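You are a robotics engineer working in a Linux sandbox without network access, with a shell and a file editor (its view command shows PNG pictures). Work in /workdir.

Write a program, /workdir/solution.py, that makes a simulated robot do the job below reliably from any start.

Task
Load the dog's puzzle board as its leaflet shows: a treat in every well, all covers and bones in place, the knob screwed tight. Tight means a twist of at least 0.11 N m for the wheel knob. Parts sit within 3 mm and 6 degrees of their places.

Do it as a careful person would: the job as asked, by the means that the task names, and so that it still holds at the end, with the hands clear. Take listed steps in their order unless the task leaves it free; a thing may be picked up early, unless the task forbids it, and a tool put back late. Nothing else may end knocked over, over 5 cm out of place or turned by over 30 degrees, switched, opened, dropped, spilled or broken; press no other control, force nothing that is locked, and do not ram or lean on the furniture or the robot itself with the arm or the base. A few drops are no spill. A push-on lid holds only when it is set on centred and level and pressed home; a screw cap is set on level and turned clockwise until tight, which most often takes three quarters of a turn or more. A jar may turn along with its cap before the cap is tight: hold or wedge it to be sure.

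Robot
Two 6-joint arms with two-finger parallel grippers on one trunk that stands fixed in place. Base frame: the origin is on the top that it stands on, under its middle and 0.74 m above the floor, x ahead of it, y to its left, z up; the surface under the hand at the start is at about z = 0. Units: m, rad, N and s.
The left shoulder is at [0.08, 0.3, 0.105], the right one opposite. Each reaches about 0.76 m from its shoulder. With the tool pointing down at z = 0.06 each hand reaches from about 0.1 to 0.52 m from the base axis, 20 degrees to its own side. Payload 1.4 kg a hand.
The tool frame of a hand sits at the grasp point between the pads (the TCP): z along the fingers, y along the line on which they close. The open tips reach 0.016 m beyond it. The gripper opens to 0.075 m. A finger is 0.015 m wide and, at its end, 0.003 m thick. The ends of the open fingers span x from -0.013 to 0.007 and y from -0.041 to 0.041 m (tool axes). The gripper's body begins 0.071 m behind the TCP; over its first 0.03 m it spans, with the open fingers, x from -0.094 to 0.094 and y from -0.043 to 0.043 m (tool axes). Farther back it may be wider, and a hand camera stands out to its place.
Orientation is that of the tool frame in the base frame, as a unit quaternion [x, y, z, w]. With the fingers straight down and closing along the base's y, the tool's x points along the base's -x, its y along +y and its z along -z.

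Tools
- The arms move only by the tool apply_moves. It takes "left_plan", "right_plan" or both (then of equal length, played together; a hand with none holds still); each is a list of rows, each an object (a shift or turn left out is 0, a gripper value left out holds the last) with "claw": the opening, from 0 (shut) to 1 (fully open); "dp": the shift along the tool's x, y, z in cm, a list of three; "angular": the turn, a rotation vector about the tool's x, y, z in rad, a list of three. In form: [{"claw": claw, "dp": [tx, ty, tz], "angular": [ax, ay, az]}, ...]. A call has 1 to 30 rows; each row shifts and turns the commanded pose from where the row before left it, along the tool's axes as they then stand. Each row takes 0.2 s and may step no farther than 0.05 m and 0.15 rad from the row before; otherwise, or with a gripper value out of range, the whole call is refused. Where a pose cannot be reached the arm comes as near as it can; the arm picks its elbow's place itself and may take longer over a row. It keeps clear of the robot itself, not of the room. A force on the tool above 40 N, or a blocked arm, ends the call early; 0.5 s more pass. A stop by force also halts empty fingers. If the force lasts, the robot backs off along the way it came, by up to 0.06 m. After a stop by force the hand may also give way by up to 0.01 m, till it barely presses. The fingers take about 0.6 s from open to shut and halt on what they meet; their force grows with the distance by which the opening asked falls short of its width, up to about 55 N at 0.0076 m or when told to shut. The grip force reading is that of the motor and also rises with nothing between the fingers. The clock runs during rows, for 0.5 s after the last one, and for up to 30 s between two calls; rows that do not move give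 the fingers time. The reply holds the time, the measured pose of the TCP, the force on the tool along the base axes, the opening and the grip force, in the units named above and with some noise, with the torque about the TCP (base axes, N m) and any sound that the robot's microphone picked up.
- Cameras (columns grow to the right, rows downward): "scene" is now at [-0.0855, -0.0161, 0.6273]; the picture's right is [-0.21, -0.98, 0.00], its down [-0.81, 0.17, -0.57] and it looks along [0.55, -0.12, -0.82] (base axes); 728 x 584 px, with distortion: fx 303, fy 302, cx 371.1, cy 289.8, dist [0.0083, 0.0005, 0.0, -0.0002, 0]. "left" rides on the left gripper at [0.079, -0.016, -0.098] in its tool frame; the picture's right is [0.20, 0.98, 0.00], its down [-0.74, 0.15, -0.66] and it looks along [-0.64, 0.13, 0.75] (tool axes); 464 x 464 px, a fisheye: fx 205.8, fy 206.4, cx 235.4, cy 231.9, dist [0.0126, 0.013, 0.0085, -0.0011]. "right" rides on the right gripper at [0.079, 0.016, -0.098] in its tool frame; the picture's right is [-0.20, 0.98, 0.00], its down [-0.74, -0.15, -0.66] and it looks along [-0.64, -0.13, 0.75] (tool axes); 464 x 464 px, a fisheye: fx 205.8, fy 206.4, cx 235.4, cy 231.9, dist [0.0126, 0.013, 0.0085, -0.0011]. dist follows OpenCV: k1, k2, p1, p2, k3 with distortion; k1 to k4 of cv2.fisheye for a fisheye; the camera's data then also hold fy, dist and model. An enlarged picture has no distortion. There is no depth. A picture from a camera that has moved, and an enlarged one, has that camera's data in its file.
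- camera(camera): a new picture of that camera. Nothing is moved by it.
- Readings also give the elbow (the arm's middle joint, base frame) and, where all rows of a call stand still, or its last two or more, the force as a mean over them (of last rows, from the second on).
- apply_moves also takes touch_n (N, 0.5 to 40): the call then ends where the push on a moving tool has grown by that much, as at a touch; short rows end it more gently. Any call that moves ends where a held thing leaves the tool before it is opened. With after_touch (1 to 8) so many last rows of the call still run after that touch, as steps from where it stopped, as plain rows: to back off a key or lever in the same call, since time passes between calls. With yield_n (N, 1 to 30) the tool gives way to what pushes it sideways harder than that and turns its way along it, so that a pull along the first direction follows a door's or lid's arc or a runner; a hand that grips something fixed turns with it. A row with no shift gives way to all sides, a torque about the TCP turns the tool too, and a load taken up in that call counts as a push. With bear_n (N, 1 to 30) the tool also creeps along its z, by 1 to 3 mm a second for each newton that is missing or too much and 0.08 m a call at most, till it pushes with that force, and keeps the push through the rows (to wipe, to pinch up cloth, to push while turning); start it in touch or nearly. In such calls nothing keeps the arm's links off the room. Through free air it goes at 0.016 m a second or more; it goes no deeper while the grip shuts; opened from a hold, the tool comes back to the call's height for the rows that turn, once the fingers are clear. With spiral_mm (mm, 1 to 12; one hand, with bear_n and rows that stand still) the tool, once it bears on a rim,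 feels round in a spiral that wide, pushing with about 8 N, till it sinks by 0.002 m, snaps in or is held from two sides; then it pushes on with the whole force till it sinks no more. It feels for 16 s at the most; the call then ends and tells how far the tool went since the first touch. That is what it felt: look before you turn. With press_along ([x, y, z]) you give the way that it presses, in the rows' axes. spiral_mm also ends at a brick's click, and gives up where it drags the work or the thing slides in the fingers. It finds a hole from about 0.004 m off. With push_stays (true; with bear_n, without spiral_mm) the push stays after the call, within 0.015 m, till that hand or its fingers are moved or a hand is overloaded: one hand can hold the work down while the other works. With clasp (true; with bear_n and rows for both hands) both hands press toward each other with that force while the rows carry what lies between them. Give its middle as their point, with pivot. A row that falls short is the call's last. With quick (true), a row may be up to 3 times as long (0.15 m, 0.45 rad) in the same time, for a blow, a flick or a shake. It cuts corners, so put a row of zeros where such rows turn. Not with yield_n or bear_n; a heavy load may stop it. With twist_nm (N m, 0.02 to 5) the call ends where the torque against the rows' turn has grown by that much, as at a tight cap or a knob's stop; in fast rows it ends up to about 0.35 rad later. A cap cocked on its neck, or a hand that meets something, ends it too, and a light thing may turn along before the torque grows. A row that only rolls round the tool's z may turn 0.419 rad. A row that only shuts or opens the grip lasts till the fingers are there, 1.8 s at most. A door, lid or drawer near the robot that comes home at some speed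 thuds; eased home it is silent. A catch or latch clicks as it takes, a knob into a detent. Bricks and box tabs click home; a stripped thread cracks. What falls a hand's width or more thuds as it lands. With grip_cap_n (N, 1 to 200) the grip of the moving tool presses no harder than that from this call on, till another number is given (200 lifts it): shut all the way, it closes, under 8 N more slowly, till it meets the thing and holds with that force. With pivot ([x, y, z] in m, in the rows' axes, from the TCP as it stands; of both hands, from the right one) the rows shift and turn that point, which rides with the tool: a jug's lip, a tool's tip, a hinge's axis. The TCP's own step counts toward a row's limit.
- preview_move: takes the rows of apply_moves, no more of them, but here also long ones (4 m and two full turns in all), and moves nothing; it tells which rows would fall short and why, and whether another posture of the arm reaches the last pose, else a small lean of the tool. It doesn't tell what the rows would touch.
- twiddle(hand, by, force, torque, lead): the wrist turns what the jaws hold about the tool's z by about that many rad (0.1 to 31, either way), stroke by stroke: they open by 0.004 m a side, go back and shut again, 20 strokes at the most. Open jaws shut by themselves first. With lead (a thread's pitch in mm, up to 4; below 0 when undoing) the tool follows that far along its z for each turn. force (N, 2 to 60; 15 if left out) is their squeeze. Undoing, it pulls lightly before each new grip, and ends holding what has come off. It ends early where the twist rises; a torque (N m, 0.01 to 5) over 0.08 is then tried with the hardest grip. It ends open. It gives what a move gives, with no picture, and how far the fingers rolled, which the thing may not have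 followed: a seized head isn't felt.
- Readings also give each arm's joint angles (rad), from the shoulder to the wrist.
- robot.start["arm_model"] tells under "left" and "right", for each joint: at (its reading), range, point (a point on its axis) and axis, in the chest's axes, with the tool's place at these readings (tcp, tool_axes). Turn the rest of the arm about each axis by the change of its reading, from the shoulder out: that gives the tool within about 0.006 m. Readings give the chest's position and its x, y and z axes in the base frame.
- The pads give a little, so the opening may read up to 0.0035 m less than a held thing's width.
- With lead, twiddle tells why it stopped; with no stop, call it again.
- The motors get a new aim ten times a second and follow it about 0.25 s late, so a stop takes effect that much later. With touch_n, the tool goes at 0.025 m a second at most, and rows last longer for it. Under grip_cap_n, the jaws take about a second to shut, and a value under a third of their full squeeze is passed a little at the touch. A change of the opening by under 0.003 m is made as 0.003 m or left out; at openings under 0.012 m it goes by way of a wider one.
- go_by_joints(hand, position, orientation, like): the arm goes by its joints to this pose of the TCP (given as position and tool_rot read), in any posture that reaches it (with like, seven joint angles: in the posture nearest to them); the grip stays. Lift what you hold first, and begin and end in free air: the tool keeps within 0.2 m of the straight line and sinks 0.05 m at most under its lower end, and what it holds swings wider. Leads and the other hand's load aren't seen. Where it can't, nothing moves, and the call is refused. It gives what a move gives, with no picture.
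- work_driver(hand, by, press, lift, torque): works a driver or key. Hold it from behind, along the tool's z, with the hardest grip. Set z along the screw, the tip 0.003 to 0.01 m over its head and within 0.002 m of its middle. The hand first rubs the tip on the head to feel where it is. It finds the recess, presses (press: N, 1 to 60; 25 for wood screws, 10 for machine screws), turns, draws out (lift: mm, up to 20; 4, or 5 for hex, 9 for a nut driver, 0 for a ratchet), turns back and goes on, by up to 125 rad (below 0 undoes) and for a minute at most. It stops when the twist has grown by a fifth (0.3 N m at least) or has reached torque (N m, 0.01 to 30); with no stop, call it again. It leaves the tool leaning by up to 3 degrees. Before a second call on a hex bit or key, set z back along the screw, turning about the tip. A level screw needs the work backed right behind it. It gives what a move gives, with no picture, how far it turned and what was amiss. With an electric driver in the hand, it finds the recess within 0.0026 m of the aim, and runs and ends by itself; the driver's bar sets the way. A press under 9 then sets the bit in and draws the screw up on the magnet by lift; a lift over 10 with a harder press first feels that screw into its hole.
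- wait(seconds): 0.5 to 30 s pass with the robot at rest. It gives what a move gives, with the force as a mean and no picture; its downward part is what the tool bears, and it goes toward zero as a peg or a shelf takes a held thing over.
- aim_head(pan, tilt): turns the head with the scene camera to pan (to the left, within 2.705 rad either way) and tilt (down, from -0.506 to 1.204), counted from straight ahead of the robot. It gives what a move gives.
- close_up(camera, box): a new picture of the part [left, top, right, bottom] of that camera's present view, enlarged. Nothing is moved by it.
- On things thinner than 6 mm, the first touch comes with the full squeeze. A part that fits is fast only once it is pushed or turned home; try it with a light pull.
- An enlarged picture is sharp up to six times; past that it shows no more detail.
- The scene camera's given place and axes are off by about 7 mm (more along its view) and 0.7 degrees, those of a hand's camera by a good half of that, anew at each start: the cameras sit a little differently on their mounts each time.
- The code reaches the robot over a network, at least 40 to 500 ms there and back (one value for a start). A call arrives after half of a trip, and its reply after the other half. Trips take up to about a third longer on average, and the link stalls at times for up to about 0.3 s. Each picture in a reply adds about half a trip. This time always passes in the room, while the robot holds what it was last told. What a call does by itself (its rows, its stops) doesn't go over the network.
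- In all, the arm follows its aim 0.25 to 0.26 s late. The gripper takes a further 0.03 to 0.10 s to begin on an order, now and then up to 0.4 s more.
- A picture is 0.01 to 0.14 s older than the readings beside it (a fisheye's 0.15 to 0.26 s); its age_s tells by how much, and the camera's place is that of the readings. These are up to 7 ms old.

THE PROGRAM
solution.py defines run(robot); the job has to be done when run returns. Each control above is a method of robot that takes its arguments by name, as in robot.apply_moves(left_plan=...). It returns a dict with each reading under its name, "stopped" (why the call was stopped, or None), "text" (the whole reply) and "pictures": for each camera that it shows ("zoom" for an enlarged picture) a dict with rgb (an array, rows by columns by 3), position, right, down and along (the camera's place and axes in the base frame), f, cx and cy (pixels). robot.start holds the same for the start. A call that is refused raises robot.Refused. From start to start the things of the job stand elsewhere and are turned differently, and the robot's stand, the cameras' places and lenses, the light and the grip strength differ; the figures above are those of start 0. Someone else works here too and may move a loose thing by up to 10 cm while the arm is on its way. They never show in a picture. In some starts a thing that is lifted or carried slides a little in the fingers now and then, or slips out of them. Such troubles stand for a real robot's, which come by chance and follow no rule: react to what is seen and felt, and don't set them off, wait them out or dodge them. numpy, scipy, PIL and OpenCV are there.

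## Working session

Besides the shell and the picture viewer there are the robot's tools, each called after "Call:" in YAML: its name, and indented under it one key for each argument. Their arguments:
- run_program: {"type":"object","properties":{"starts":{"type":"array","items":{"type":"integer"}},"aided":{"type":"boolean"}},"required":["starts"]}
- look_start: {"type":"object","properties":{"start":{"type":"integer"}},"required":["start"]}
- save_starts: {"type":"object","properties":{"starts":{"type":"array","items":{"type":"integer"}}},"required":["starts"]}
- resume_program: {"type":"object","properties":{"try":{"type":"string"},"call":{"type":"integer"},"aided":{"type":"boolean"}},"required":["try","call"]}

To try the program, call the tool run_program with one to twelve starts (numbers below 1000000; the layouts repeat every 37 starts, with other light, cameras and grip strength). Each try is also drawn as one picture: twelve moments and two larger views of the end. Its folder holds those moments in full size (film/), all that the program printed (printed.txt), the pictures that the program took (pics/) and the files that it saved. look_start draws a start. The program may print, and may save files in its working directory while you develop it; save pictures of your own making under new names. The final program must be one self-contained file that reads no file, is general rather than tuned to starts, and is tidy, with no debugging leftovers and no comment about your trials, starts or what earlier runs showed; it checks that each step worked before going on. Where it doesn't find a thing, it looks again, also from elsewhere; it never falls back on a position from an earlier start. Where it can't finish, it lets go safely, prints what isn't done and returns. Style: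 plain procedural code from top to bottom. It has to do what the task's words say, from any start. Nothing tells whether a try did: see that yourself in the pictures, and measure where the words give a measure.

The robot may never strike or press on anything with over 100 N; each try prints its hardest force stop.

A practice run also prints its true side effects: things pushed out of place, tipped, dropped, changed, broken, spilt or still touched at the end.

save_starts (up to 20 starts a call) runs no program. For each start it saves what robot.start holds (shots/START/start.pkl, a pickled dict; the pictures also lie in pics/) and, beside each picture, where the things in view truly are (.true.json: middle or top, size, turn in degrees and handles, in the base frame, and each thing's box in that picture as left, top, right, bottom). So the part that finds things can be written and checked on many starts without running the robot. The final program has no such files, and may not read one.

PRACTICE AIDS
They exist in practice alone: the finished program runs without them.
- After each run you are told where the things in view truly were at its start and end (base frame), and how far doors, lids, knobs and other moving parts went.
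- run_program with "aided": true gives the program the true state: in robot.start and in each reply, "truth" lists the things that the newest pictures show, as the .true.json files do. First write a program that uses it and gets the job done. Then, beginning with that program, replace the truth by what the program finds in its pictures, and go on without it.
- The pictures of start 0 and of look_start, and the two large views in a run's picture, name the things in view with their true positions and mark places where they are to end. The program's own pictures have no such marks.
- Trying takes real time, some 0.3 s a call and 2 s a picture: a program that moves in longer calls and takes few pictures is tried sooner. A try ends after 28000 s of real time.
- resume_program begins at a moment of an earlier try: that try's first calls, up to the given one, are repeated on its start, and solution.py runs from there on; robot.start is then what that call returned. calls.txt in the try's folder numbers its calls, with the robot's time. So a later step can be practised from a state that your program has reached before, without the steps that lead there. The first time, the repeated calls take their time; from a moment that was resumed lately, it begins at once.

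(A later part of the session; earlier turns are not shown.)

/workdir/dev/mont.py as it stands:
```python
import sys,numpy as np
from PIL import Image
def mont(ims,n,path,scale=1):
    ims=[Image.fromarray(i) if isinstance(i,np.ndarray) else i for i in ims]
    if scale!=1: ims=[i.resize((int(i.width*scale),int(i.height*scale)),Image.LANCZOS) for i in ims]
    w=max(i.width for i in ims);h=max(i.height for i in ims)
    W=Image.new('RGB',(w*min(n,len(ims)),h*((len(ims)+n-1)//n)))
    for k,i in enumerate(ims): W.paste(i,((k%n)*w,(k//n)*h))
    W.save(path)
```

```bash
cd /workdir && sed -n 331,600p src/e_task.py; cat dev/region.py; cat dev/lib.py
```

```text
    Tells whether it is seen to end upright and less than enough above that pose."""
    part = S['held']
    grip = part['grip']
    nudge = np.zeros(2)
    for push, wiggle in np.array([(6, 0), (8, 1.5), (9, 3), (9, 3)]) * MM:
        deep = raised(board @ target, -push) @ grip
        path = [deep]
        if wiggle:
            aside = shift(*(tool_now(S, hand) - deep)[:2, 3] + nudge, 0) @ deep
            path = [raised(aside, push - 2 * MM), aside] + [shift(*point) @ deep for point in ring(wiggle, count=8)] + path
        press(S, hand, path)
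        if not holding(S, hand):
            return False
        board, miss = sight(S, hand, target)
        if board is None:
            return False
        level = np.linalg.norm(miss[3:]) < 4 * DEG
        if level and miss[2] < 0.6 * min(enough, 4 * MM):
            return True
        nudge = (board @ target)[:2, :2] @ (30 * MM * np.array([miss[4], -miss[3]]) - 2 * miss[:2])
        nudge *= min(1, 7 * MM / np.linalg.norm(nudge))
    return miss[2] < enough and (level or part['kind'] == 'wheel')


def fit_in(S, hand, place):
    """Carries the held part to its place and lowers it in. Tells whether it went in."""
    part = S['held']
    kind = part['kind']
    poses = [place['release']]
    if kind == 'slider':
        poses.append(place['rest'])
    if kind == 'knob':
        poses += [turned(place['release'], -turn) for turn in TURNS[1:7]]
    for _ in range(4):
        turn = best_turn(S, hand, part, [S['board'] @ T for T in poses]) if holding(S, hand) else None
        if turn is None:
            return False
        target = turned(place['release'], turn)
        over = raised(target, place['lift'])
        miss = untwist(inv(S['board'] @ over) @ part['pose'])
        if np.hypot(*miss[:2]) > 10 * MM or abs(miss[5]) > 5 * DEG:
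            travel(S, hand, above(S, hand, S['board'] @ over @ part['grip'], 15 * MM))
        board = line_up(S, hand, over, place['play'])
        if not holding(S, hand):
            return False
        if board is None:
            survey(S)
        elif kind == 'treat':
            settle(S, hand, board @ target @ part['grip'], 1.5 * MM, 3)
            return holding(S, hand)
        elif sink(S, hand, board, target, {'wheel': POST_TOP - 8 * MM, 'knob': 2.6 * MM}.get(kind, 4 * MM)):
            return True
        elif holding(S, hand):
            log('   STUCK', place['name'])  #DBG
            straight(S, hand, raised(tool_now(S, hand), (board @ over - part['pose'])[2, 3] + 5 * MM))
    return False


def caught(S, part, place):
    """Whether a part has gone so far into its place that it has to be taken on and can't be lifted."""
    T = inv(S['board']) @ part['pose']
    x, y, z = (T - place['release'])[:3, 3]
    if part['kind'] == 'slider':
        return abs(x) < 5 * MM and z < 5 * MM and 6 * MM < y < 0.06 or sits('slider', T, place['release'])
    return part['kind'] == 'knob' and np.hypot(x, y) < 5 * MM and z < 3 * MM


def slide(S, hand, goal):
    """Slides the held slider along its track to y = goal, in steps too short to shove the board.

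    Tells whether it got there."""
    start = tool_now(S, hand)
    way = goal - local(S['board'], (start @ inv(S['held']['grip']))[:2, 3])[1]
    along = np.sign(way) * S['board'][:3, 1]
    gone, stalls = 0.0, 0
    while gone < abs(way) - 0.5 * MM and stalls < 2:
        press(S, hand, [shift(*along * min(gone + 11 * MM, abs(way) + 6 * MM)) @ raised(start, -1 * MM)], 4 * MM)
        before, gone = gone, (tool_now(S, hand) - start)[:3, 3] @ along
        stalls = stalls + 1 if gone < before + 1.5 * MM else 0
    log('     slid', gone / MM, 'of', way / MM)  #DBG
    return gone > abs(way) - 3 * MM


def push_home(S, hand):
    """Lets the held slider drop flat and pushes it under the rails; if it jams, it is drawn back."""
    jaws(S, hand, PARTS['slider']['width'] + 4 * MM)
    jaws(S, hand, 0, 8)
    if not slide(S, hand, TRACK_END):
        slide(S, hand, TRACK_MOUTH)


def stroke_yaws(S, hand, yaw):
    """The held knob's yaws in the board's frame, clockwise, on the longest stroke through yaw that the hand can make."""
    part = S['held']
    yaws = yaw - np.arange(-40, 41) * 5 * DEG
    tools = np.array([S['board'] @ upright(POST, KNOB_HOME, a) @ part['grip'] for a in yaws])
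    cost = strain(S, hand, tools, part['width'] + 2 * FINGER_GAP, KNOB_ON - KNOB_HOME, part, 0.8)
    runs = ndimage.label((cost < min(cost[40], 5) + 2.5) | (yaws == yaws[40]))[0]
    return yaws[runs == runs[40]]


def turn_knob(S, hand, tools, limit=None):
    """Turns the knob through a list of tool poses. Gives how many were passed and the twist against the last.

    With a limit it goes step by step and stops where the twist reaches that; else a rise of the twist ends it."""
    path = [joints_for(S, hand, T) for T in tools]
    aim = None
    for steps in [path] if limit is None else [[q] for q in path]:
        ran = follow(S, hand, steps, aim=aim, twist_nm=TIGHT if limit is None else 3 * TIGHT)
        aim = steps[-1] if ran else None
        felt = S['now'][hand + '_moment'][2]
        if limit is not None and (felt >= limit or not ran):
            break
    passed = 1 + int(np.argmin([abs(q - joints_now(S, hand)).max() for q in path]))
    if aim is not None:
        follow(S, hand, [joints_now(S, hand)], aim=aim)
    return passed, felt


def screw_on(S, hand):
    """Turns the knob, held on the post, clockwise stroke by stroke. Tells whether it got tight."""
    part = S['held']
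    start = inv(S['board']) @ part['pose']
    yaw = yaw_of(start)
    yaws = stroke_yaws(S, hand, yaw)
    stroke = yaws[yaws < yaw - DEG]
    turns, idle, limit = 0.0, [0.05], None

    def tool_at(yaw, push=0.0):
        height = max(min(start[2, 3], KNOB_ON) - THREAD_PITCH * turns, KNOB_HOME)
        return S['board'] @ upright(POST, height - push, yaw) @ part['grip']

    for _ in range(70 if len(yaws) > 6 else 0):
        if len(stroke):
            passed, felt = turn_knob(S, hand, [tool_at(a, 2 * MM) for a in stroke], limit)
            turns += passed * 5 / 360
            log('     stroke', passed * 5, 'of', len(stroke) * 5, 'turns', turns, 'felt', felt, limit, S['now'][hand + '_contact_force'], versus(S, 'knob', tool_now(S, hand) @ inv(part['grip'])))  #DBG
            yaw = stroke[passed - 1]
            if limit is not None and felt >= limit:
                return True
            limit = np.median(idle) + TIGHT if passed < len(stroke) - 1 or felt > np.median(idle) + 0.5 * TIGHT else None
            idle.append(np.clip(felt, 0, 0.15))
        if turns > 11:
            break
        jaws(S, hand, part['width'] + 2 * FINGER_GAP)
        follow(S, hand, [joints_for(S, hand, tool_at(a)) for a in yaws[yaws > yaw - DEG][::-1]])
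        board_from_hand(S, [photograph(S, hand)], upright(POST, KNOB_HOME))
        settle(S, hand, tool_at(yaws[0]), 1 * MM, 3)
        if abs(jaws(S, hand, 0, PARTS['knob']['force']) - part['width']) > 4 * MM:
            break
        stroke = yaws[1:] if limit is None else yaws[1:13]
    return False


# ---------------------------------------------------------------- the job

def attempt(S, place):
    """One go at a place: fetches a part or takes up the one that lies there, fits it in and inspects it."""
    kind = place['kind']
    part, hand, grip, spot = choose(S, place)
    expected = part['pose']
    if not travel(S, hand, above(S, hand, expected @ grip, LOOK), FULL_OPENING):
        forget(S, part)
        return
    if near(S, part, place):
        part = inspect(S, hand, place)
        if part is None or part['place']:
            return
        part['pose'] = same_way(kind, part['pose'], expected)
    elif not find_again(S, hand, part):
        return
    begun = caught(S, part, place)
    if not take_hold(S, hand, part, grip):
        return
    if not begun:
        withdraw(S, hand, clearing(kind))
        if spot is not None and holding(S, hand):
            set_down(S, hand, spot)
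        if spot is not None or not fit_in(S, hand, place):
            put_aside(S, hand)
            return
    if kind == 'slider':
        push_home(S, hand)
    if kind == 'knob':
        S['tight'] = screw_on(S, hand)
    let_go(S, hand)
    inspect(S, hand, place)


def load(S, place):
    """Puts a part in its place and makes sure of it, looking and trying again where that goes wrong."""
    kind = place['kind']
    for _ in range(12):
        checkpoint(S, place['name'])  #DBG
        if not all_known(S, kind):
            survey(S)
            inspect(S, 'scene', place)
        if not all_known(S, kind):
            look_at(S, place)
            search(S, kind)
        if not filled(S, place):
            attempt(S, place)
        if filled(S, place):
            return
    raise Unfinished(f'the {place["name"]} would not go in')


def audit(S, stage):
    """Looks over some places once more, from the head and in doubt from nearer, and puts right what can be."""
    checkpoint(S, 'audit')  #DBG
    survey(S)
    for place in stage:
        inspect(S, 'scene', place)
    for place in stage:
        if not filled(S, place):
            look_at(S, place)
        if not filled(S, place) and place['kind'] != 'wheel':
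            load(S, place)


def prepare(S):
    """Clears the head camera's view, finds the things and learns the arms' errors."""
    if RESUME: return  #DBG
    robot = S['robot']
    S['lenses'] = robot.start['pictures']
    S['gains'] = {camera: cast_gains(raw) for camera, raw in S['lenses'].items()}
    for hand in HANDS:
        park(S, hand)
    order(S, 'aim_head', pan=0.0, tilt=1.0)
    S['head'] = given_pose(robot.camera(camera='scene')['pictures']['scene'])
    survey(S)
    calibrate(S)
    survey(S)


def run(robot):
    S = dict(robot=robot, now=robot.start, errors={hand: ERRORS_MEAN.copy() for hand in HANDS}, places=places(),
             shunned={hand: [] for hand in HANDS}, board=None, parts=[], held=None, out=None, tight=False,
             dice=np.random.default_rng(0))
    if RESUME: resumed(S)  #DBG
    trouble = 'not seen to sit right'
    try:
        prepare(S)
        for stage in (S['places'][:len(WELLS)], S['places'][len(WELLS):]):
            if RESUME and stage[0]['kind'] == 'treat' and filled(S, S['places'][7]): continue  #DBG
            for place in stage:
                if RESUME and filled(S, place): continue  #DBG
                load(S, place)
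            audit(S, stage)
    except (Unfinished, robot.Refused) as reason:
        trouble = reason
    if S['out']:
        put_aside(S, S['out'])
        park(S, S['out'])
    undone = [place['name'] for place in S['places'] if not filled(S, place)]
    if undone:
        log('UNFINISHED', undone, trouble)  #DBG
        print(f'Not done: {", ".join(undone)} ({trouble}).')
    log('END', S['now']['time_s'], time.process_time())  #DBG
from lib import *
def region(pic,kind,T,others):
    per_m=pic['f']/np.linalg.norm(T[:3,3]-pic['pose'][:3,3])
    mask=shadow(pic,[apply(T,solid) for solid in SOLIDS[kind]])
    away=(cv2.distanceTransform(np.uint8(mask==0),cv2.DIST_L2,5)+2)/per_m
    same=shadow(pic,[apply(P@shift(*d),solid) for k,P in others if k==kind for solid in SOLIDS[k] for d in ring(2*MM,count=4)])
    free=(1-shadow(pic,[apply(P,solid) for k,P in others for solid in SOLIDS[k]]))*~pic['finger']
    own=colour(pic,kind)>0.5
    rim=(away>1.5*MM)&(away<4*MM)&(same==0)&(mask==0)
    return (own*mask*free).sum()/max((mask*free).sum(),1), (own*rim).sum()/per_m**2/MM**2
P=places()
for kind in sys.argv[1].split(','):
  print(kind)
  for r in (0,1,2,3,5,6,7,8,9,10,11,12,13):
    try: ds=kept(f'018_start{r}','check')
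    except FileNotFoundError: continue
    for d in ds:
        if d['kind']!=kind: continue
        p=pic_of(d); B=d['board_pose']; place=min([x for x in P if x['kind']==kind],key=lambda x:apart(B@x['rest'],d['prior']))
        late=d['hand'] is None or d['time']>max([e['time'] for e in ds if e['kind']=='bone' and e['hand']][:2],default=1e9)
        others=[(x['kind'],B@x['rest']) for x in (P if late else P[:P.index(place)]) if x is not place and x['kind']!='treat']
        T=d['prior']
        sh=[region(p,kind,T@shift(*v),others)[1] for v in np.array([(3,0,0),(-3,0,0),(0,3,0),(0,-3,0),(0,0,-4)])*MM]
        a,b=region(p,kind,T,others)
        print(r,d['n'],d['hand'] or 'head',f"fit {d['fit']:.2f} fill {a:.2f} spill {b:.0f} | shifted",np.round(sh).astype(int))
import sys,glob; sys.path.insert(0,'/workdir/dev')
exec(''.join(open(f).read() for f in sorted(glob.glob('/workdir/src/[a-z]_*.py'))))
from mont import mont
np.set_printoptions(linewidth=220,suppress=True,precision=2)
def log(*w): pass
def keep(*a,**k): pass
def kept(run,*tags):
    out=[]
    with open(f'/workdir/runs/{run}/kept.pkl','rb') as f:
        while True:
            try: d=pickle.load(f)
            except EOFError: return out
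            if not tags or d['tag'] in tags: d['run']=run; out.append(d)
def pic_of(d):
    raw=dict(d['raw']); raw['rgb']=cv2.imdecode(raw['rgb'],1); p=develop(raw,d['gains'],d['pose'],d.get('near_fingers') or ())
    if d.get('board_pose') is not None: p['board_pose']=d['board_pose']
    return p
def dots(im,uv,c):
    for u in uv: cv2.circle(im,tuple(int(round(x)) for x in u),0,c,1)
def draw(pic,kind,P,reach=3,text=''):
    im=np.clip(pic['rgb'],0,255).astype(np.uint8).copy(); T=inv(pic['pose'])@P
    _,uv,n=part_outline(pic,kind,T); pts,seen,n,w=part_edges(pic,kind,T,reach)
    dots(im,uv,(0,255,255)); dots(im,seen,(255,255,0)); cv2.putText(im,text,(5,20),0,.6,(255,255,255),2)
    return im
def drawb(pic,T,text=''):
    im=np.clip(pic['rgb'],0,255).astype(np.uint8).copy()
    if T is not None: dots(im,board_outline(pic,T)[1],(0,255,255)); dots(im,board_edges(pic,T,2)[1],(255,0,0))
    cv2.putText(im,text,(5,20),0,.6,(255,255,255),2); return im
import zlib
def state(run,n): return pickle.loads(zlib.decompress(open(f'/workdir/runs/{run}/states/{n}','rb').read()))
```

View /workdir/start0/pics/000_scene.png

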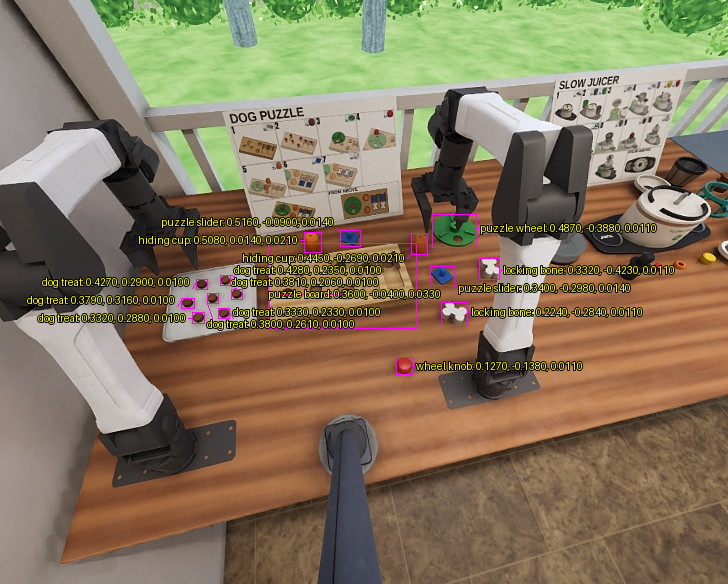

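```bash
cd /workdir && ls runs dev && cat dev/ed.py dev/brief.sh dev/events.sh dev/show2.py dev/rigid_eval.py && df -h . | tail -1
```

```text
dev:
askew.py
ba.py
brief.sh
chk.py
col.py
coll.py
coll2.py
coll3.py
coll4.py
coll5.py
ed.py
events.sh
exp2.py
exp3.py
exp4.py
exp5.py
exp6.py
exp7.py
exp8.py
fing.py
fr.py
fr2.py
held_eval.py
hz.py
kfit.py
kfit2.py
kin.py
leaf.py
lib.py
mont.py
offplan.py
offsurvey.py
rect.py
refit.py
region.py
replan.py
rigid_eval.py
shape.py
shape2.py
shape3.py
show.py
show2.py
slider_eval.py
slip1.py
spot_eval.py
t1.py
t2.py
t3.py
top.py
vis0.py
wall.py
wcol.py
wtest.py
wtest2.py
zc.py

runs:
002_start0
003_start0
004_start0
004_start1
004_start8
005_start0
006_start0
006_start4
006_start7
007_start0
007_start1
007_start12
007_start4
007_start7
007_start8
008_start0
008_start1
008_start2
009_start0
009_start1
009_start11
009_start2
010_start0
010_start1
010_start10
011_start0
011_start10
012_start0
012_start1
012_start11
012_start2
013_start0
014_start0
015_start0
016_start0
017_start0
017_start1
017_start11
017_start2
017_start3
017_start4
017_start5
017_start6
018_start0
018_start1
018_start10
018_start11
018_start12
018_start13
018_start2
018_start3
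018_start5
018_start7
018_start8
018_start9
019_start10
020_start1
020_start10
A,B,C,D,E_=['/workdir/src/'+n for n in ('a_base.py','b_vision.py','c_motion.py','d_look.py','e_task.py')]
def sub(f,a,b,n=1):
    s=open(f).read(); assert s.count(a)>=1,(f,a)
    if n==1: assert s.count(a)==1,('many',f,a)
    open(f,'w').write(s.replace(a,b))
def between(f,a,b,new):
    s=open(f).read(); i=s.index(a); j=s.index(b,i+1) if b else len(s); open(f,'w').write(s[:i]+new+s[j:])
#!/bin/bash
# brief.sh run from-pattern [lines]
sed -n "/^$2/,\$p" /workdir/runs/$1/log.txt | grep -v "settle\|      miss\|\[ spot\|\[ near\|\[ held\|\[ check\|      board [0-9]\|spot .* scene" | cut -c1-${4:-140} | head -${3:-100}
#!/bin/bash
# events.sh run
for d in /workdir/runs/$1_start*; do echo "== ${d##*/}: $(awk '/ time [0-9.]* call/{sub(/ time.*/,""); name=$0; n[name]++; if(n[name]==2) printf "%s", ""} /LOST|MOVED|STUCK|NOT SEATED|BLOCKED|NO GRIP|STOPPED|UNFINISHED|TEXT/{s=$0; gsub(/ +/," ",s); printf "\n   %s:%s", name, substr(s,1,'${2:-110}')} END{printf "\n   rounds:"; for(k in n) if(n[k]>1 && k!="audit") printf " %s x%d", k, n[k]}' $d/log.txt | uniq -c | sed 's/^ *1 //' )"; done
# show2.py run:tags:kind:first:count ...
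import sys; sys.path.insert(0,'/workdir/dev')
from lib import *
ims=[]
for a in sys.argv[1:]:
    run,tags,kind,first,count=a.split(':')
    for d in [d for d in kept(run,*tags.split(',')) if d['n']>=int(first) and (kind=='any' or d.get('kind')==kind)][:int(count)]:
        p=pic_of(d)
        if 'kind' in d: ims.append(draw(p,d['kind'],d['T'],3,f"{run[4:]} {d['tag']} {d['n']} {d['fit']:.2f}"))
        else: ims.append(drawb(p,d.get('board'),f"{run[4:]} {d['tag']} {d['n']}"))
ims=[cv2.resize(im,(464,464*im.shape[0]//im.shape[1])) for im in ims]
cols=4 if len(ims)>6 else 3
H=max(im.shape[0] for im in ims); out=np.zeros((H*((len(ims)+cols-1)//cols),464*cols,3),np.uint8)
for k,im in enumerate(ims): out[H*(k//cols):H*(k//cols)+im.shape[0],464*(k%cols):464*(k%cols+1)]=im
cv2.imwrite('/workdir/pics/show.png',out[...,::-1]); print(len(ims))
from lib import *
import lib
for kind,zt,hov in (('knob',KNOB_ON,35*MM),('cup',-RECESS,1.5*MM),('bone',-RECESS,1.5*MM),('wheel',0,35*MM)):
  print(kind)
  for r in (0,1,2,3,5,7,8,9,11,12,13):
    last=None; line=[]
    for d in kept(f'018_start{r}','held','near'):
        if d['kind']!=kind: continue
        if d['tag']=='near': last=None; line.append('|'); continue
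        h=(inv(d['board_pose'])@d['T'])[2,3]
        if h>hov and d['fit']>0.5: last=inv(d['T'])@d['tool']; continue
        if last is None: continue
        p=pic_of(d)
        S=dict(held=dict(kind=kind,grip=last,pose=d['prior'])); lib.tool_now=lambda S,h: d['tool']
        got={}; lib.keep=lambda S,tag,pic,**m: got.update(m)
        measure_held(S,d['hand'],p)
        m=inv(d['board_pose'])@got['T']; k=inv(d['board_pose'])@d['tool']@inv(last)
        line.append(f"{(k[2,3]-zt)/MM:.1f}/{(m[2,3]-zt)/MM:.1f}({lean_of(inv(k)@m)/DEG:.0f}°,{got['fit']:.1f})")
    print(' ',r,*line)
/dev/vda        252G  6.2G   75G   8% /
```

```bash
cd /workdir && dev/events.sh 018 | head -150; cd dev; python region.py cup,knob,slider,bone,wheel,treat 2>&1 | awk '{print}' > /tmp/region.txt; wc -l /tmp/region.txt; grep -n "^[a-z]" /tmp/region.txt
```

```text
== 018_start0: 
   knob: STOPPED apply_moves 754.9 stopped in row 15 (left hand): the torque grew by the amount asked; the commanded p
   cup 2: STOPPED apply_moves 855.6 stopped in row 6 (left hand): the held thing left the tool; the commanded pose is n
   cup 2: LOST cup 0.01 [388.52 -30.38 87.67]
   cup 2:UNFINISHED ['cup 2', 'slider 1', 'slider 2', 'bone 1', 'bone 2'] no loose cup was found
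   rounds: cup 2 x2 treat 7 x2
== 018_start1: 
   audit: NOT SEATED treat 3
   slider 1: STUCK slider 1
      2    slider 2: STUCK slider 2
   bone 2: BLOCKED [ 1.52 3.29 -16.39] [0.3, 1.4, 0.5]
   bone 2: NO GRIP bone
   bone 2: BLOCKED [ -0.33 1.75 -17.05] [1.5, -0.3, 0.8]
   bone 2: NO GRIP bone
   bone 2: BLOCKED [ -0.4 -0.59 -11.24] [0.0, -0.4, 0.1]
   bone 2: NO GRIP bone
   bone 2: BLOCKED [ 0.23 1.03 -15.03] [0.4, 0.0, 0.7]
   bone 2: NO GRIP bone
   bone 2: BLOCKED [ 0.69 -0.14 -11.36] [0.3, -0.6, 0.1]
   bone 2: NO GRIP bone
   bone 2: BLOCKED [ 1.82 -0.86 -13.17] [0.0, 0.2, 1.3]
   bone 2: NO GRIP bone
   bone 2: BLOCKED [ -0.72 -1.4 -14.41] [-0.2, 1.1, 1.1]
   bone 2: NO GRIP bone
   bone 2: BLOCKED [ -0.42 1.02 -12.57] [-0.7, -0.3, 0.1]
   bone 2: NO GRIP bone
   bone 2: BLOCKED [ -3.44 -0.45 -10.56] [-0.1, 0.3, 0.7]
   bone 2: NO GRIP bone
   bone 2: BLOCKED [ 0.11 1.08 -12.76] [-0.1, 0.0, 1.0]
   bone 2: NO GRIP bone
   bone 2: BLOCKED [ 2.13 -1.64 -12.51] [-0.5, 0.1, 0.5]
   bone 2: NO GRIP bone
   bone 2: BLOCKED [ 1.15 2.43 -14.88] [-0.6, -0.5, -0.1]
   bone 2: NO GRIP bone
   bone 2:UNFINISHED ['bone 2'] the bone 2 would not go in
   rounds: bone 2 x12 treat 7 x2
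== 018_start10: 
   treat 6: BLOCKED [ -0.21 -0.43 -18.45] [-0.3, -0.4, 0.4]
   treat 6: NO GRIP treat
   treat 6: BLOCKED [ -0.5 -0.22 -16.69] [-0.5, -0.1, 1.0]
   treat 6: NO GRIP treat
   treat 6: BLOCKED [ -0.54 -0.21 -17.66] [-0.8, 1.3, 0.2]
   treat 6: NO GRIP treat
   treat 6: BLOCKED [ -0.35 -0.08 -18.14] [-0.1, -0.2, 1.1]
   treat 6: NO GRIP treat
   treat 6: BLOCKED [ -0.3 0.32 -11.81] [-0.4, 0.1, -0.2]
   treat 6: NO GRIP treat
   treat 6: BLOCKED [ -0.23 -0.55 -16. ] [0.2, 0.4, 0.2]
   treat 6: NO GRIP treat
   treat 6: BLOCKED [ -0.11 -0.54 -16.53] [0.1, 1.1, 1.0]
   treat 6: NO GRIP treat
   treat 6: BLOCKED [ -0.73 0.44 -16.5 ] [0.3, 0.5, 0.3]
   treat 6: NO GRIP treat
   treat 6: BLOCKED [ -1.99 0.28 -12.96] [-0.3, 0.5, 0.6]
   treat 6: NO GRIP treat
   treat 6: BLOCKED [ -0.45 0.13 -18.74] [0.0, -0.3, 1.2]
   treat 6: NO GRIP treat
   treat 6: BLOCKED [ -1.4 -0.57 -14.09] [-0.4, 0.6, 1.1]
   treat 6: NO GRIP treat
   treat 6: BLOCKED [ -0.69 0.29 -18.3 ] [0.6, 0.1, 0.6]
   treat 6: NO GRIP treat
   treat 6:UNFINISHED ['treat 6', 'treat 7', 'wheel', 'knob', 'cup 1', 'cup 2', 'slider 1', 'slider 2', 'bone 1', 'bone 2
   rounds: treat 6 x12
== 018_start11: 
   treat 1: MOVED treat [ 0.17 -29.01 -0.24]
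   slider 2: NOT SEATED slider 2
   audit: NOT SEATED slider 2
   slider 2:UNFINISHED ['slider 2'] the slider is out of reach
   rounds: slider 2 x3 treat 1 x2 treat 6 x2 treat 7 x2
== 018_start12: 
   knob: STOPPED apply_moves 771.0 stopped in row 28 (left hand): the torque grew by the amount asked; the commanded p
   audit: NOT SEATED cup 1
   audit: NOT SEATED cup 2
   rounds: wheel x2 slider 2 x2 knob x2
== 018_start13: 
   knob: STOPPED apply_moves 727.4 stopped in row 11 (right hand): the torque grew by the amount asked; the commanded 
   bone 1: STOPPED apply_moves 1008.2 stopped in row 4 (right hand): the held thing left the tool; the commanded pose is
   bone 1: LOST bone 0.02 [ 238.62 -208.51 94.65]
   bone 2:UNFINISHED ['bone 2'] no loose bone was found
   rounds: bone 1 x2
== 018_start2: 
   wheel: MOVED wheel [-94.82 18.12 0.15]
   knob: STOPPED apply_moves 789.5 stopped in row 30 (right hand): the torque grew by the amount asked; the commanded 
   slider 1: STUCK slider 1
   rounds: wheel x2
== 018_start3: 
   knob: STOPPED apply_moves 819.2 stopped in row 9 (right hand): the torque grew by the amount asked; the commanded p
   cup 2: NOT SEATED cup 2
   rounds: bone 2 x2 cup 2 x3
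== 018_start5: 
   treat 7: MOVED treat [-74.52 10.35 0.51]
   knob: STOPPED apply_moves 808.7 stopped in row 13 (right hand): the torque grew by the amount asked; the commanded 
   cup 2: STUCK cup 2
   slider 1: NOT SEATED slider 1
   slider 2: NOT SEATED slider 2
   audit: NOT SEATED slider 2
   slider 2:UNFINISHED ['slider 2'] the slider is out of reach
   rounds: wheel x2 slider 1 x2 slider 2 x3 treat 7 x3
== 018_start7: 
   knob: STOPPED apply_moves 855.8 stopped in row 5 (right hand): the torque grew by the amount asked; the commanded p
      2    slider 1: STUCK slider 1
   rounds: wheel x2 treat 6 x2 treat 7 x2
== 018_start8: 
   knob: STOPPED apply_moves 805.9 stopped in row 30 (right hand): the torque grew by the amount asked; the commanded 
   cup 2: STUCK cup 2
   slider 2: STUCK slider 2
   audit: NOT SEATED cup 2
   audit: NOT SEATED slider 2
   slider 2:UNFINISHED ['slider 2'] the slider is out of reach
   rounds: slider 2 x2 treat 7 x2
== 018_start9: 
      2    wheel: NOT SEATED wheel
   knob: STOPPED apply_moves 836.2 stopped in row 16 (right hand): the torque grew by the amount asked; the commanded 
   knob: STOPPED apply_moves 853.9 stopped in row 2 (right hand): the torque grew by the amount asked; the commanded p
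   cup 2: BLOCKED [ -0.12 0.49 -18.42] [-0.9, 0.2, 0.1]
   cup 2: NO GRIP cup
   cup 2: BLOCKED [ 1.21 0.76 -22.19] [0.0, -0.1, 2.7]
   cup 2: NO GRIP cup
   cup 2: BLOCKED [ -0.03 0.04 -21.01] [-1.2, 0.4, -0.1]
   cup 2: NO GRIP cup
   cup 2: BLOCKED [ 0.38 -0.65 -18.36] [-0.6, -0.5, 1.1]
   cup 2: NO GRIP cup
   cup 2: BLOCKED [ -0.05 -0.73 -18.74] [0.7, 0.0, 0.3]
   cup 2: NO GRIP cup
   cup 2: BLOCKED [ -0.47 0.98 -18.28] [0.4, -0.7, 0.4]
   cup 2: NO GRIP cup
   cup 2: BLOCKED [ 0.53 -0.48 -21.9 ] [0.0, 0.1, 0.6]
   cup 2: NO GRIP cup
   cup 2: BLOCKED [ 0.33 0.21 -19.83] [0.2, 0.2, 0.6]
   cup 2: NO GRIP cup
   cup 2: BLOCKED [ 0.9 0.2 -18.73] [0.0, -0.4, 0.5]
   cup 2: NO GRIP cup
   cup 2: BLOCKED [ 0.59 -0.08 -17.84] [-0.1, -0.2, -0.4]
   cup 2: NO GRIP cup
   cup 2: BLOCKED [ 0.13 0.25 -18.3 ] [0.9, 0.3, 0.6]
   cup 2: NO GRIP cup
   cup 2: BLOCKED [ -0.33 -0.24 -17.68] [0.3, -0.1, 0.3]
   cup 2: NO GRIP cup
   cup 2:UNFINISHED ['cup 2', 'slider 1', 'slider 2', 'bone 1', 'bone 2'] the cup 2 would not go in
   rounds: wheel x2 cup 1 x2 cup 2 x12 treat 7 x2
329 /tmp/region.txt
1:cup
46:knob
65:slider
113:bone
148:wheel
169:treat
```

```bash
cd /workdir && sed -n '65,112p' /tmp/region.txt | cut -c1-80 | paste - - ; sed -n '113,168p' /tmp/region.txt | cut -c1-80 | paste - -; sed -n '169,329p' /tmp/region.txt | awk 'NR==1 || $5<0.6 || $7<0.4 || $9>3' | cut -c1-80 | paste - - | head -60
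```

```text
slider	1 245 right fit 0.86 fill 0.73 spill 0 | shifted [ 0  0 28 37 20]
1 284 right fit 0.89 fill 0.72 spill 0 | shifted [ 0  0 21 48 21]	2 252 left fit 1.00 fill 0.72 spill 0 | shifted [ 0  0 16  0  7]
2 267 right fit 0.97 fill 0.76 spill 0 | shifted [ 0  0 31 56  9]	2 298 head fit 1.00 fill 0.66 spill 0 | shifted [ 0  0 11  0  0]
2 299 head fit 1.00 fill 0.65 spill 0 | shifted [ 0  0 13  0  0]	3 256 right fit 1.00 fill 0.73 spill 0 | shifted [ 0  0 25 44 29]
3 271 right fit 1.00 fill 0.72 spill 0 | shifted [ 0  0 32  0 24]	3 314 head fit 1.00 fill 0.63 spill 0 | shifted [ 0  4 14 27  4]
3 315 head fit 0.93 fill 0.62 spill 0 | shifted [ 0 16 39 25 19]	5 256 right fit 0.98 fill 0.72 spill 0 | shifted [ 0  0  8 50 35]
5 258 right fit 0.79 fill 0.71 spill 0 | shifted [ 0  0  8 51 31]	5 271 right fit 0.86 fill 0.72 spill 0 | shifted [ 0  0 19 46 31]
5 273 right fit 0.98 fill 0.72 spill 0 | shifted [ 0  0 15 46 32]	5 306 head fit 0.00 fill 0.73 spill 0 | shifted [ 0  0  0 53 60]
5 307 head fit 0.00 fill 0.72 spill 0 | shifted [ 0  0  0 50 58]	5 310 right fit 0.96 fill 0.68 spill 0 | shifted [ 2  0 33 61  0]
5 312 right fit 0.89 fill 0.71 spill 0 | shifted [ 0  0  1 47 26]	7 276 right fit 0.85 fill 0.72 spill 0 | shifted [ 0  0  4 50 35]
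7 293 right fit 0.86 fill 0.69 spill 0 | shifted [ 0  0 18 43 16]	7 326 head fit 0.00 fill 0.71 spill 0 | shifted [ 0  0  0 43 55]
7 327 head fit 0.04 fill 0.70 spill 0 | shifted [ 0  0  0 40 52]	7 330 right fit 1.00 fill 0.68 spill 0 | shifted [12  0 34 52  6]
7 332 right fit 0.84 fill 0.72 spill 0 | shifted [ 0  0 16 48 26]	8 276 right fit 0.90 fill 0.72 spill 0 | shifted [ 0  0  9 52 30]
8 303 right fit 0.92 fill 0.73 spill 0 | shifted [ 0  0 25 56 27]	8 336 head fit 0.44 fill 0.72 spill 0 | shifted [ 0  0  0 53 41]
8 337 head fit 0.13 fill 0.70 spill 0 | shifted [ 0  0  0 53 50]	8 342 right fit 1.00 fill 0.68 spill 0 | shifted [ 3  0 35 60  0]
8 344 right fit 0.83 fill 0.70 spill 0 | shifted [ 0  0  3 42 18]	11 261 right fit 1.00 fill 0.73 spill 0 | shifted [ 0  0 66  6  0]
11 272 right fit 0.97 fill 0.70 spill 0 | shifted [ 0  0  5 46 21]	11 274 right fit 1.00 fill 0.72 spill 0 | shifted [ 0  0  7 49 40]
11 305 head fit 0.29 fill 0.68 spill 0 | shifted [0 0 0 6 8]	11 306 head fit 0.05 fill 0.70 spill 0 | shifted [ 0  0  0 45 49]
11 309 right fit 1.00 fill 0.68 spill 0 | shifted [18  0 81  7 14]	11 311 right fit 0.82 fill 0.72 spill 0 | shifted [ 0  0  2 48 26]
12 239 left fit 1.00 fill 0.71 spill 0 | shifted [ 0  0 15 48 41]	12 266 right fit 1.00 fill 0.73 spill 0 | shifted [ 0  0 17 49 37]
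12 301 head fit 0.09 fill 0.75 spill 0 | shifted [ 0  0  0 49 50]	12 302 head fit 0.36 fill 0.74 spill 0 | shifted [ 0  0  0 44 47]
12 309 left fit 0.87 fill 0.69 spill 0 | shifted [ 0  3  1 42 19]	12 311 right fit 0.11 fill 0.74 spill 0 | shifted [ 0  0  0 42 39]
12 318 head fit 0.36 fill 0.74 spill 0 | shifted [ 0  0  0 44 47]	12 319 right fit 1.00 fill 0.69 spill 0 | shifted [ 0 11 38 55  3]
13 221 left fit 1.00 fill 0.71 spill 0 | shifted [ 0  0 16  0  7]	13 240 right fit 1.00 fill 0.71 spill 0 | shifted [ 0  0 15  0  2]
bone	1 297 right fit 0.90 fill 0.86 spill 8 | shifted [120   9  31 142 142]
2 278 right fit 0.98 fill 0.75 spill 1 | shifted [ 4 21 14 75 58]	2 289 right fit 0.96 fill 0.72 spill 0 | shifted [  0  84  89  58 157]
2 300 head fit 0.88 fill 0.66 spill 0 | shifted [23 10  3  1  0]	2 301 head fit 0.91 fill 0.69 spill 0 | shifted [ 0 82 49 15 89]
3 284 right fit 0.75 fill 0.73 spill 10 | shifted [ 19 125 145  25 139]	3 305 right fit 0.73 fill 0.73 spill 5 | shifted [ 15 107 140  39 145]
3 316 head fit 0.95 fill 0.65 spill 8 | shifted [  2  96 133   3 112]	3 317 head fit 0.96 fill 0.64 spill 5 | shifted [  2 104 131  19 128]
5 284 right fit 0.86 fill 0.88 spill 2 | shifted [115   0  92  75 113]	5 297 right fit 0.93 fill 0.91 spill 0 | shifted [56 13 56 88 52]
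5 308 head fit 0.86 fill 0.64 spill 0 | shifted [51  8  0 41 32]	5 309 head fit 0.85 fill 0.63 spill 0 | shifted [23 81  0 74 86]
7 304 right fit 0.91 fill 0.87 spill 0 | shifted [67  5 38 97 68]	7 317 right fit 0.78 fill 0.80 spill 0 | shifted [11  0 27 75 67]
7 328 head fit 0.85 fill 0.59 spill 0 | shifted [21 39  0 56 69]	7 329 head fit 0.96 fill 0.59 spill 0 | shifted [17 41  0 48 69]
8 314 right fit 0.86 fill 0.92 spill 0 | shifted [ 63  16  56 108  52]	8 327 right fit 0.80 fill 0.79 spill 0 | shifted [  0  65  33 108  47]
8 338 head fit 0.74 fill 0.64 spill 0 | shifted [12 63  1 57 59]	8 339 head fit 0.94 fill 0.63 spill 0 | shifted [24 57  0 82 81]
11 285 right fit 0.97 fill 0.86 spill 2 | shifted [117   0  56 113 125]	11 296 right fit 0.98 fill 0.86 spill 10 | shifted [114   6 126   6 107]
11 307 head fit 0.90 fill 0.59 spill 0 | shifted [48  3  0 60 55]	11 308 head fit 0.98 fill 0.62 spill 1 | shifted [22 25  1 15 10]
12 279 right fit 0.99 fill 0.90 spill 0 | shifted [49  0 91 52 37]	12 292 right fit 0.93 fill 0.90 spill 0 | shifted [30 13 60 85 22]
12 303 head fit 0.94 fill 0.72 spill 0 | shifted [19 52  0 19 14]	12 304 head fit 0.95 fill 0.72 spill 0 | shifted [10 89  0 46 47]
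13 254 head fit 0.11 fill 0.00 spill 14 | shifted [13 13  7  0 19]	13 255 left fit 0.03 fill 0.00 spill 0 | shifted [0 0 3 0 0]
13 296 left fit 0.89 fill 0.57 spill 1 | shifted [ 86   0  69  76 160]	13 306 head fit 0.10 fill 0.00 spill 12 | shifted [11 11  7  0 19]
13 307 left fit 0.02 fill 0.00 spill 0 | shifted [0 0 0 0 0]	wheel
0 164 right fit 0.99 fill 0.88 spill 0 | shifted [184 196 395   7  89]	1 169 right fit 0.99 fill 0.94 spill 0 | shifted [143 175   0 346  49]
2 167 right fit 0.99 fill 0.90 spill 0 | shifted [ 88  50  93  52 108]	2 294 head fit 0.97 fill 0.95 spill 0 | shifted [137  80  42 165  38]
3 173 right fit 0.98 fill 0.92 spill 0 | shifted [310  15 125 147  56]	3 310 head fit 1.00 fill 0.91 spill 0 | shifted [136  66 132  70  22]
5 180 left fit 1.00 fill 0.90 spill 0 | shifted [ 27 289 164 115 126]	5 302 head fit 0.99 fill 0.91 spill 0 | shifted [ 96  80  83  96 135]
7 175 left fit 1.00 fill 0.91 spill 0 | shifted [  2 344 215 111  36]	7 322 head fit 0.99 fill 0.91 spill 0 | shifted [ 41 112  96  49  89]
8 186 right fit 1.00 fill 0.93 spill 0 | shifted [ 47 181  27 199  67]	8 332 head fit 1.00 fill 0.91 spill 0 | shifted [116 112 220  12  12]
9 177 right fit 0.99 fill 0.90 spill 0 | shifted [316   3 135 125  44]	9 179 left fit 0.99 fill 0.91 spill 4 | shifted [358  16 153 166  73]
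9 194 left fit 1.00 fill 0.92 spill 0 | shifted [369   1 212 177  32]	11 189 right fit 0.99 fill 0.86 spill 2 | shifted [ 24 159 235  10 130]
11 301 head fit 1.00 fill 0.90 spill 0 | shifted [82 32 66 57 83]	12 167 left fit 1.00 fill 0.92 spill 0 | shifted [367   0 252 120  32]
12 297 head fit 1.00 fill 0.91 spill 3 | shifted [116  90 179  36  90]	13 159 right fit 0.99 fill 0.91 spill 0 | shifted [322   1 160  94  35]
treat	0 146 head fit 0.87 fill 0.00 spill 0 | shifted [ 0 26  0  4  8]
0 147 head fit 0.89 fill 0.00 spill 0 | shifted [6 9 0 2 1]	0 148 head fit 0.98 fill 0.00 spill 0 | shifted [ 3 24  0  8  7]
0 149 head fit 0.85 fill 0.00 spill 0 | shifted [14 11  0 15 22]	0 150 head fit 0.87 fill 0.00 spill 0 | shifted [ 0 30  0  6  6]
0 151 head fit 0.79 fill 0.00 spill 0 | shifted [25  0  0 15 14]	0 152 head fit 0.90 fill 0.00 spill 0 | shifted [11 25  0 29 37]
1 145 head fit 0.80 fill 0.00 spill 0 | shifted [ 0 21  0  8  6]	1 146 head fit 0.80 fill 0.00 spill 0 | shifted [ 0 17  0  1  0]
1 147 head fit 0.93 fill 0.00 spill 0 | shifted [ 0 21  0  0  0]	1 148 head fit 0.94 fill 0.00 spill 1 | shifted [ 0 30  4  5 10]
1 149 head fit 0.78 fill 0.00 spill 0 | shifted [11  6  0  6  2]	1 150 head fit 0.88 fill 0.00 spill 0 | shifted [ 7 17  0 13 16]
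1 151 head fit 0.88 fill 0.00 spill 0 | shifted [ 1 36  1 23 31]	1 152 left fit 0.90 fill 0.79 spill 21 | shifted [26 56 61  1 57]
2 97 left fit 0.93 fill 0.81 spill 4 | shifted [51  0 50  3 18]	2 137 head fit 0.93 fill 0.00 spill 0 | shifted [40  1 28  0 11]
2 138 head fit 0.94 fill 0.00 spill 0 | shifted [26  0  1  0  0]	2 139 head fit 0.86 fill 0.00 spill 0 | shifted [20  3  0  0  0]
2 140 head fit 0.99 fill 0.00 spill 5 | shifted [37  0 41  0 17]	2 141 head fit 0.88 fill 0.00 spill 0 | shifted [ 8 20  6  1  5]
2 142 head fit 0.94 fill 0.00 spill 0 | shifted [ 0 49 32 10 35]	2 143 head fit 0.99 fill 0.00 spill 0 | shifted [ 0 28 13  5 15]
3 139 left fit 0.95 fill 0.62 spill 4 | shifted [ 1 23 39  0 14]	3 155 head fit 0.87 fill 0.00 spill 0 | shifted [ 1  1 29  3  0]
3 156 head fit 0.87 fill 0.00 spill 0 | shifted [ 7  6 35  6  0]	3 157 head fit 0.82 fill 0.00 spill 0 | shifted [ 2  6 31  3  1]
3 158 head fit 0.84 fill 0.00 spill 0 | shifted [ 0  0 23  0  0]	3 159 head fit 0.89 fill 0.00 spill 0 | shifted [ 0 11 31  2  7]
3 160 head fit 0.96 fill 0.00 spill 0 | shifted [ 0  4 10 12  4]	3 161 head fit 0.90 fill 0.00 spill 4 | shifted [ 6 20 28  0 24]
5 119 left fit 0.99 fill 0.37 spill 0 | shifted [ 0 11 21  2 28]	5 158 head fit 0.83 fill 0.00 spill 0 | shifted [ 3 15  0  0  0]
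5 159 head fit 0.85 fill 0.00 spill 0 | shifted [ 4 11  0  2  0]	5 160 head fit 0.84 fill 0.00 spill 0 | shifted [16  4  0  0  0]
5 161 head fit 0.85 fill 0.00 spill 0 | shifted [10 29  0 32 38]	5 162 head fit 1.00 fill 0.00 spill 5 | shifted [ 0 31  7  7  9]
5 163 head fit 0.78 fill 0.00 spill 0 | shifted [16  1  0  7  5]	5 164 head fit 0.95 fill 0.00 spill 0 | shifted [19  2  0 21 23]
7 103 left fit 0.84 fill 0.86 spill 6 | shifted [ 6 52 45 14  6]	7 151 head fit 0.96 fill 0.00 spill 0 | shifted [ 0 26  0  7  9]
7 152 head fit 0.89 fill 0.00 spill 0 | shifted [12 13  0  6  4]	7 153 head fit 0.89 fill 0.00 spill 0 | shifted [10 18  0 16 15]
7 154 head fit 0.95 fill 0.00 spill 3 | shifted [ 0 36  5 16 28]	7 155 head fit 0.95 fill 0.00 spill 2 | shifted [ 0 33  7  4 11]
7 156 head fit 0.93 fill 0.00 spill 17 | shifted [ 0 45 20 39 52]	7 157 head fit 0.82 fill 0.00 spill 0 | shifted [16  8  0 30 31]
8 144 left fit 0.97 fill 0.38 spill 0 | shifted [ 0 31 28  2 50]	8 170 head fit 0.86 fill 0.00 spill 0 | shifted [ 6 16  0  0  0]
8 171 head fit 0.93 fill 0.00 spill 0 | shifted [10 15  0  1  0]	8 172 head fit 0.89 fill 0.00 spill 0 | shifted [13 14  0  5  1]
8 173 head fit 0.94 fill 0.00 spill 0 | shifted [ 0 43  4 24 27]	8 174 head fit 0.84 fill 0.00 spill 0 | shifted [ 2 26  4  0  0]
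8 175 head fit 0.95 fill 0.00 spill 0 | shifted [ 4 17  0  2  1]	8 176 head fit 0.95 fill 0.00 spill 0 | shifted [12 17  0 33 31]
9 123 left fit 0.99 fill 0.31 spill 3 | shifted [ 0 41  8 32 60]	9 149 head fit 0.81 fill 0.00 spill 0 | shifted [ 1 23  0  3  3]
9 150 head fit 0.88 fill 0.00 spill 0 | shifted [13  6  0  1  0]	9 151 head fit 0.86 fill 0.00 spill 0 | shifted [ 1 18  0  0  0]
9 152 head fit 0.83 fill 0.00 spill 0 | shifted [ 0 31  2  8 15]	9 153 head fit 0.93 fill 0.00 spill 0 | shifted [ 6 18  0  0  0]
9 154 head fit 0.84 fill 0.00 spill 0 | shifted [ 7 34  0 35 39]	9 155 head fit 0.81 fill 0.00 spill 7 | shifted [ 0 49 12 36 51]
11 173 head fit 0.83 fill 0.00 spill 0 | shifted [ 8 10  0  1  1]	11 174 head fit 0.96 fill 0.00 spill 0 | shifted [ 0 18  0  0  0]
11 175 head fit 0.96 fill 0.00 spill 2 | shifted [ 0 30  2 12  9]	11 176 head fit 0.87 fill 0.00 spill 0 | shifted [ 0 32  0 16 24]
11 177 head fit 0.93 fill 0.00 spill 2 | shifted [ 0 33  6  6 10]	11 178 head fit 0.93 fill 0.00 spill 2 | shifted [ 0 44  5 31 43]
11 179 head fit 0.86 fill 0.00 spill 0 | shifted [20  5  0 32 31]	12 139 head fit 0.87 fill 0.00 spill 0 | shifted [6 9 0 1 1]
12 140 head fit 0.90 fill 0.00 spill 0 | shifted [24  0  3  0  4]	12 141 head fit 0.92 fill 0.00 spill 0 | shifted [ 0 22  0 10  5]
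12 142 head fit 0.91 fill 0.00 spill 0 | shifted [ 9 12  0 10 10]	12 143 head fit 0.91 fill 0.00 spill 0 | shifted [ 4 19  0  8  1]
12 144 head fit 0.96 fill 0.00 spill 0 | shifted [ 6 15  0  7  7]	12 145 head fit 0.90 fill 0.00 spill 0 | shifted [19  0  0  4  4]
13 143 head fit 0.95 fill 0.00 spill 0 | shifted [45  0 10 21  9]	13 144 head fit 0.93 fill 0.00 spill 1 | shifted [40  0  0 21  9]
13 145 head fit 0.83 fill 0.00 spill 0 | shifted [22  2  1  3  0]	13 146 head fit 0.83 fill 0.00 spill 0 | shifted [ 3 30 11  4  0]
13 147 head fit 0.79 fill 0.00 spill 0 | shifted [22  7  6  0  0]	13 148 head fit 0.98 fill 0.00 spill 0 | shifted [10 19 17  2  1]
13 149 head fit 0.96 fill 0.00 spill 0 | shifted [ 7 31  1 10  0]	
```

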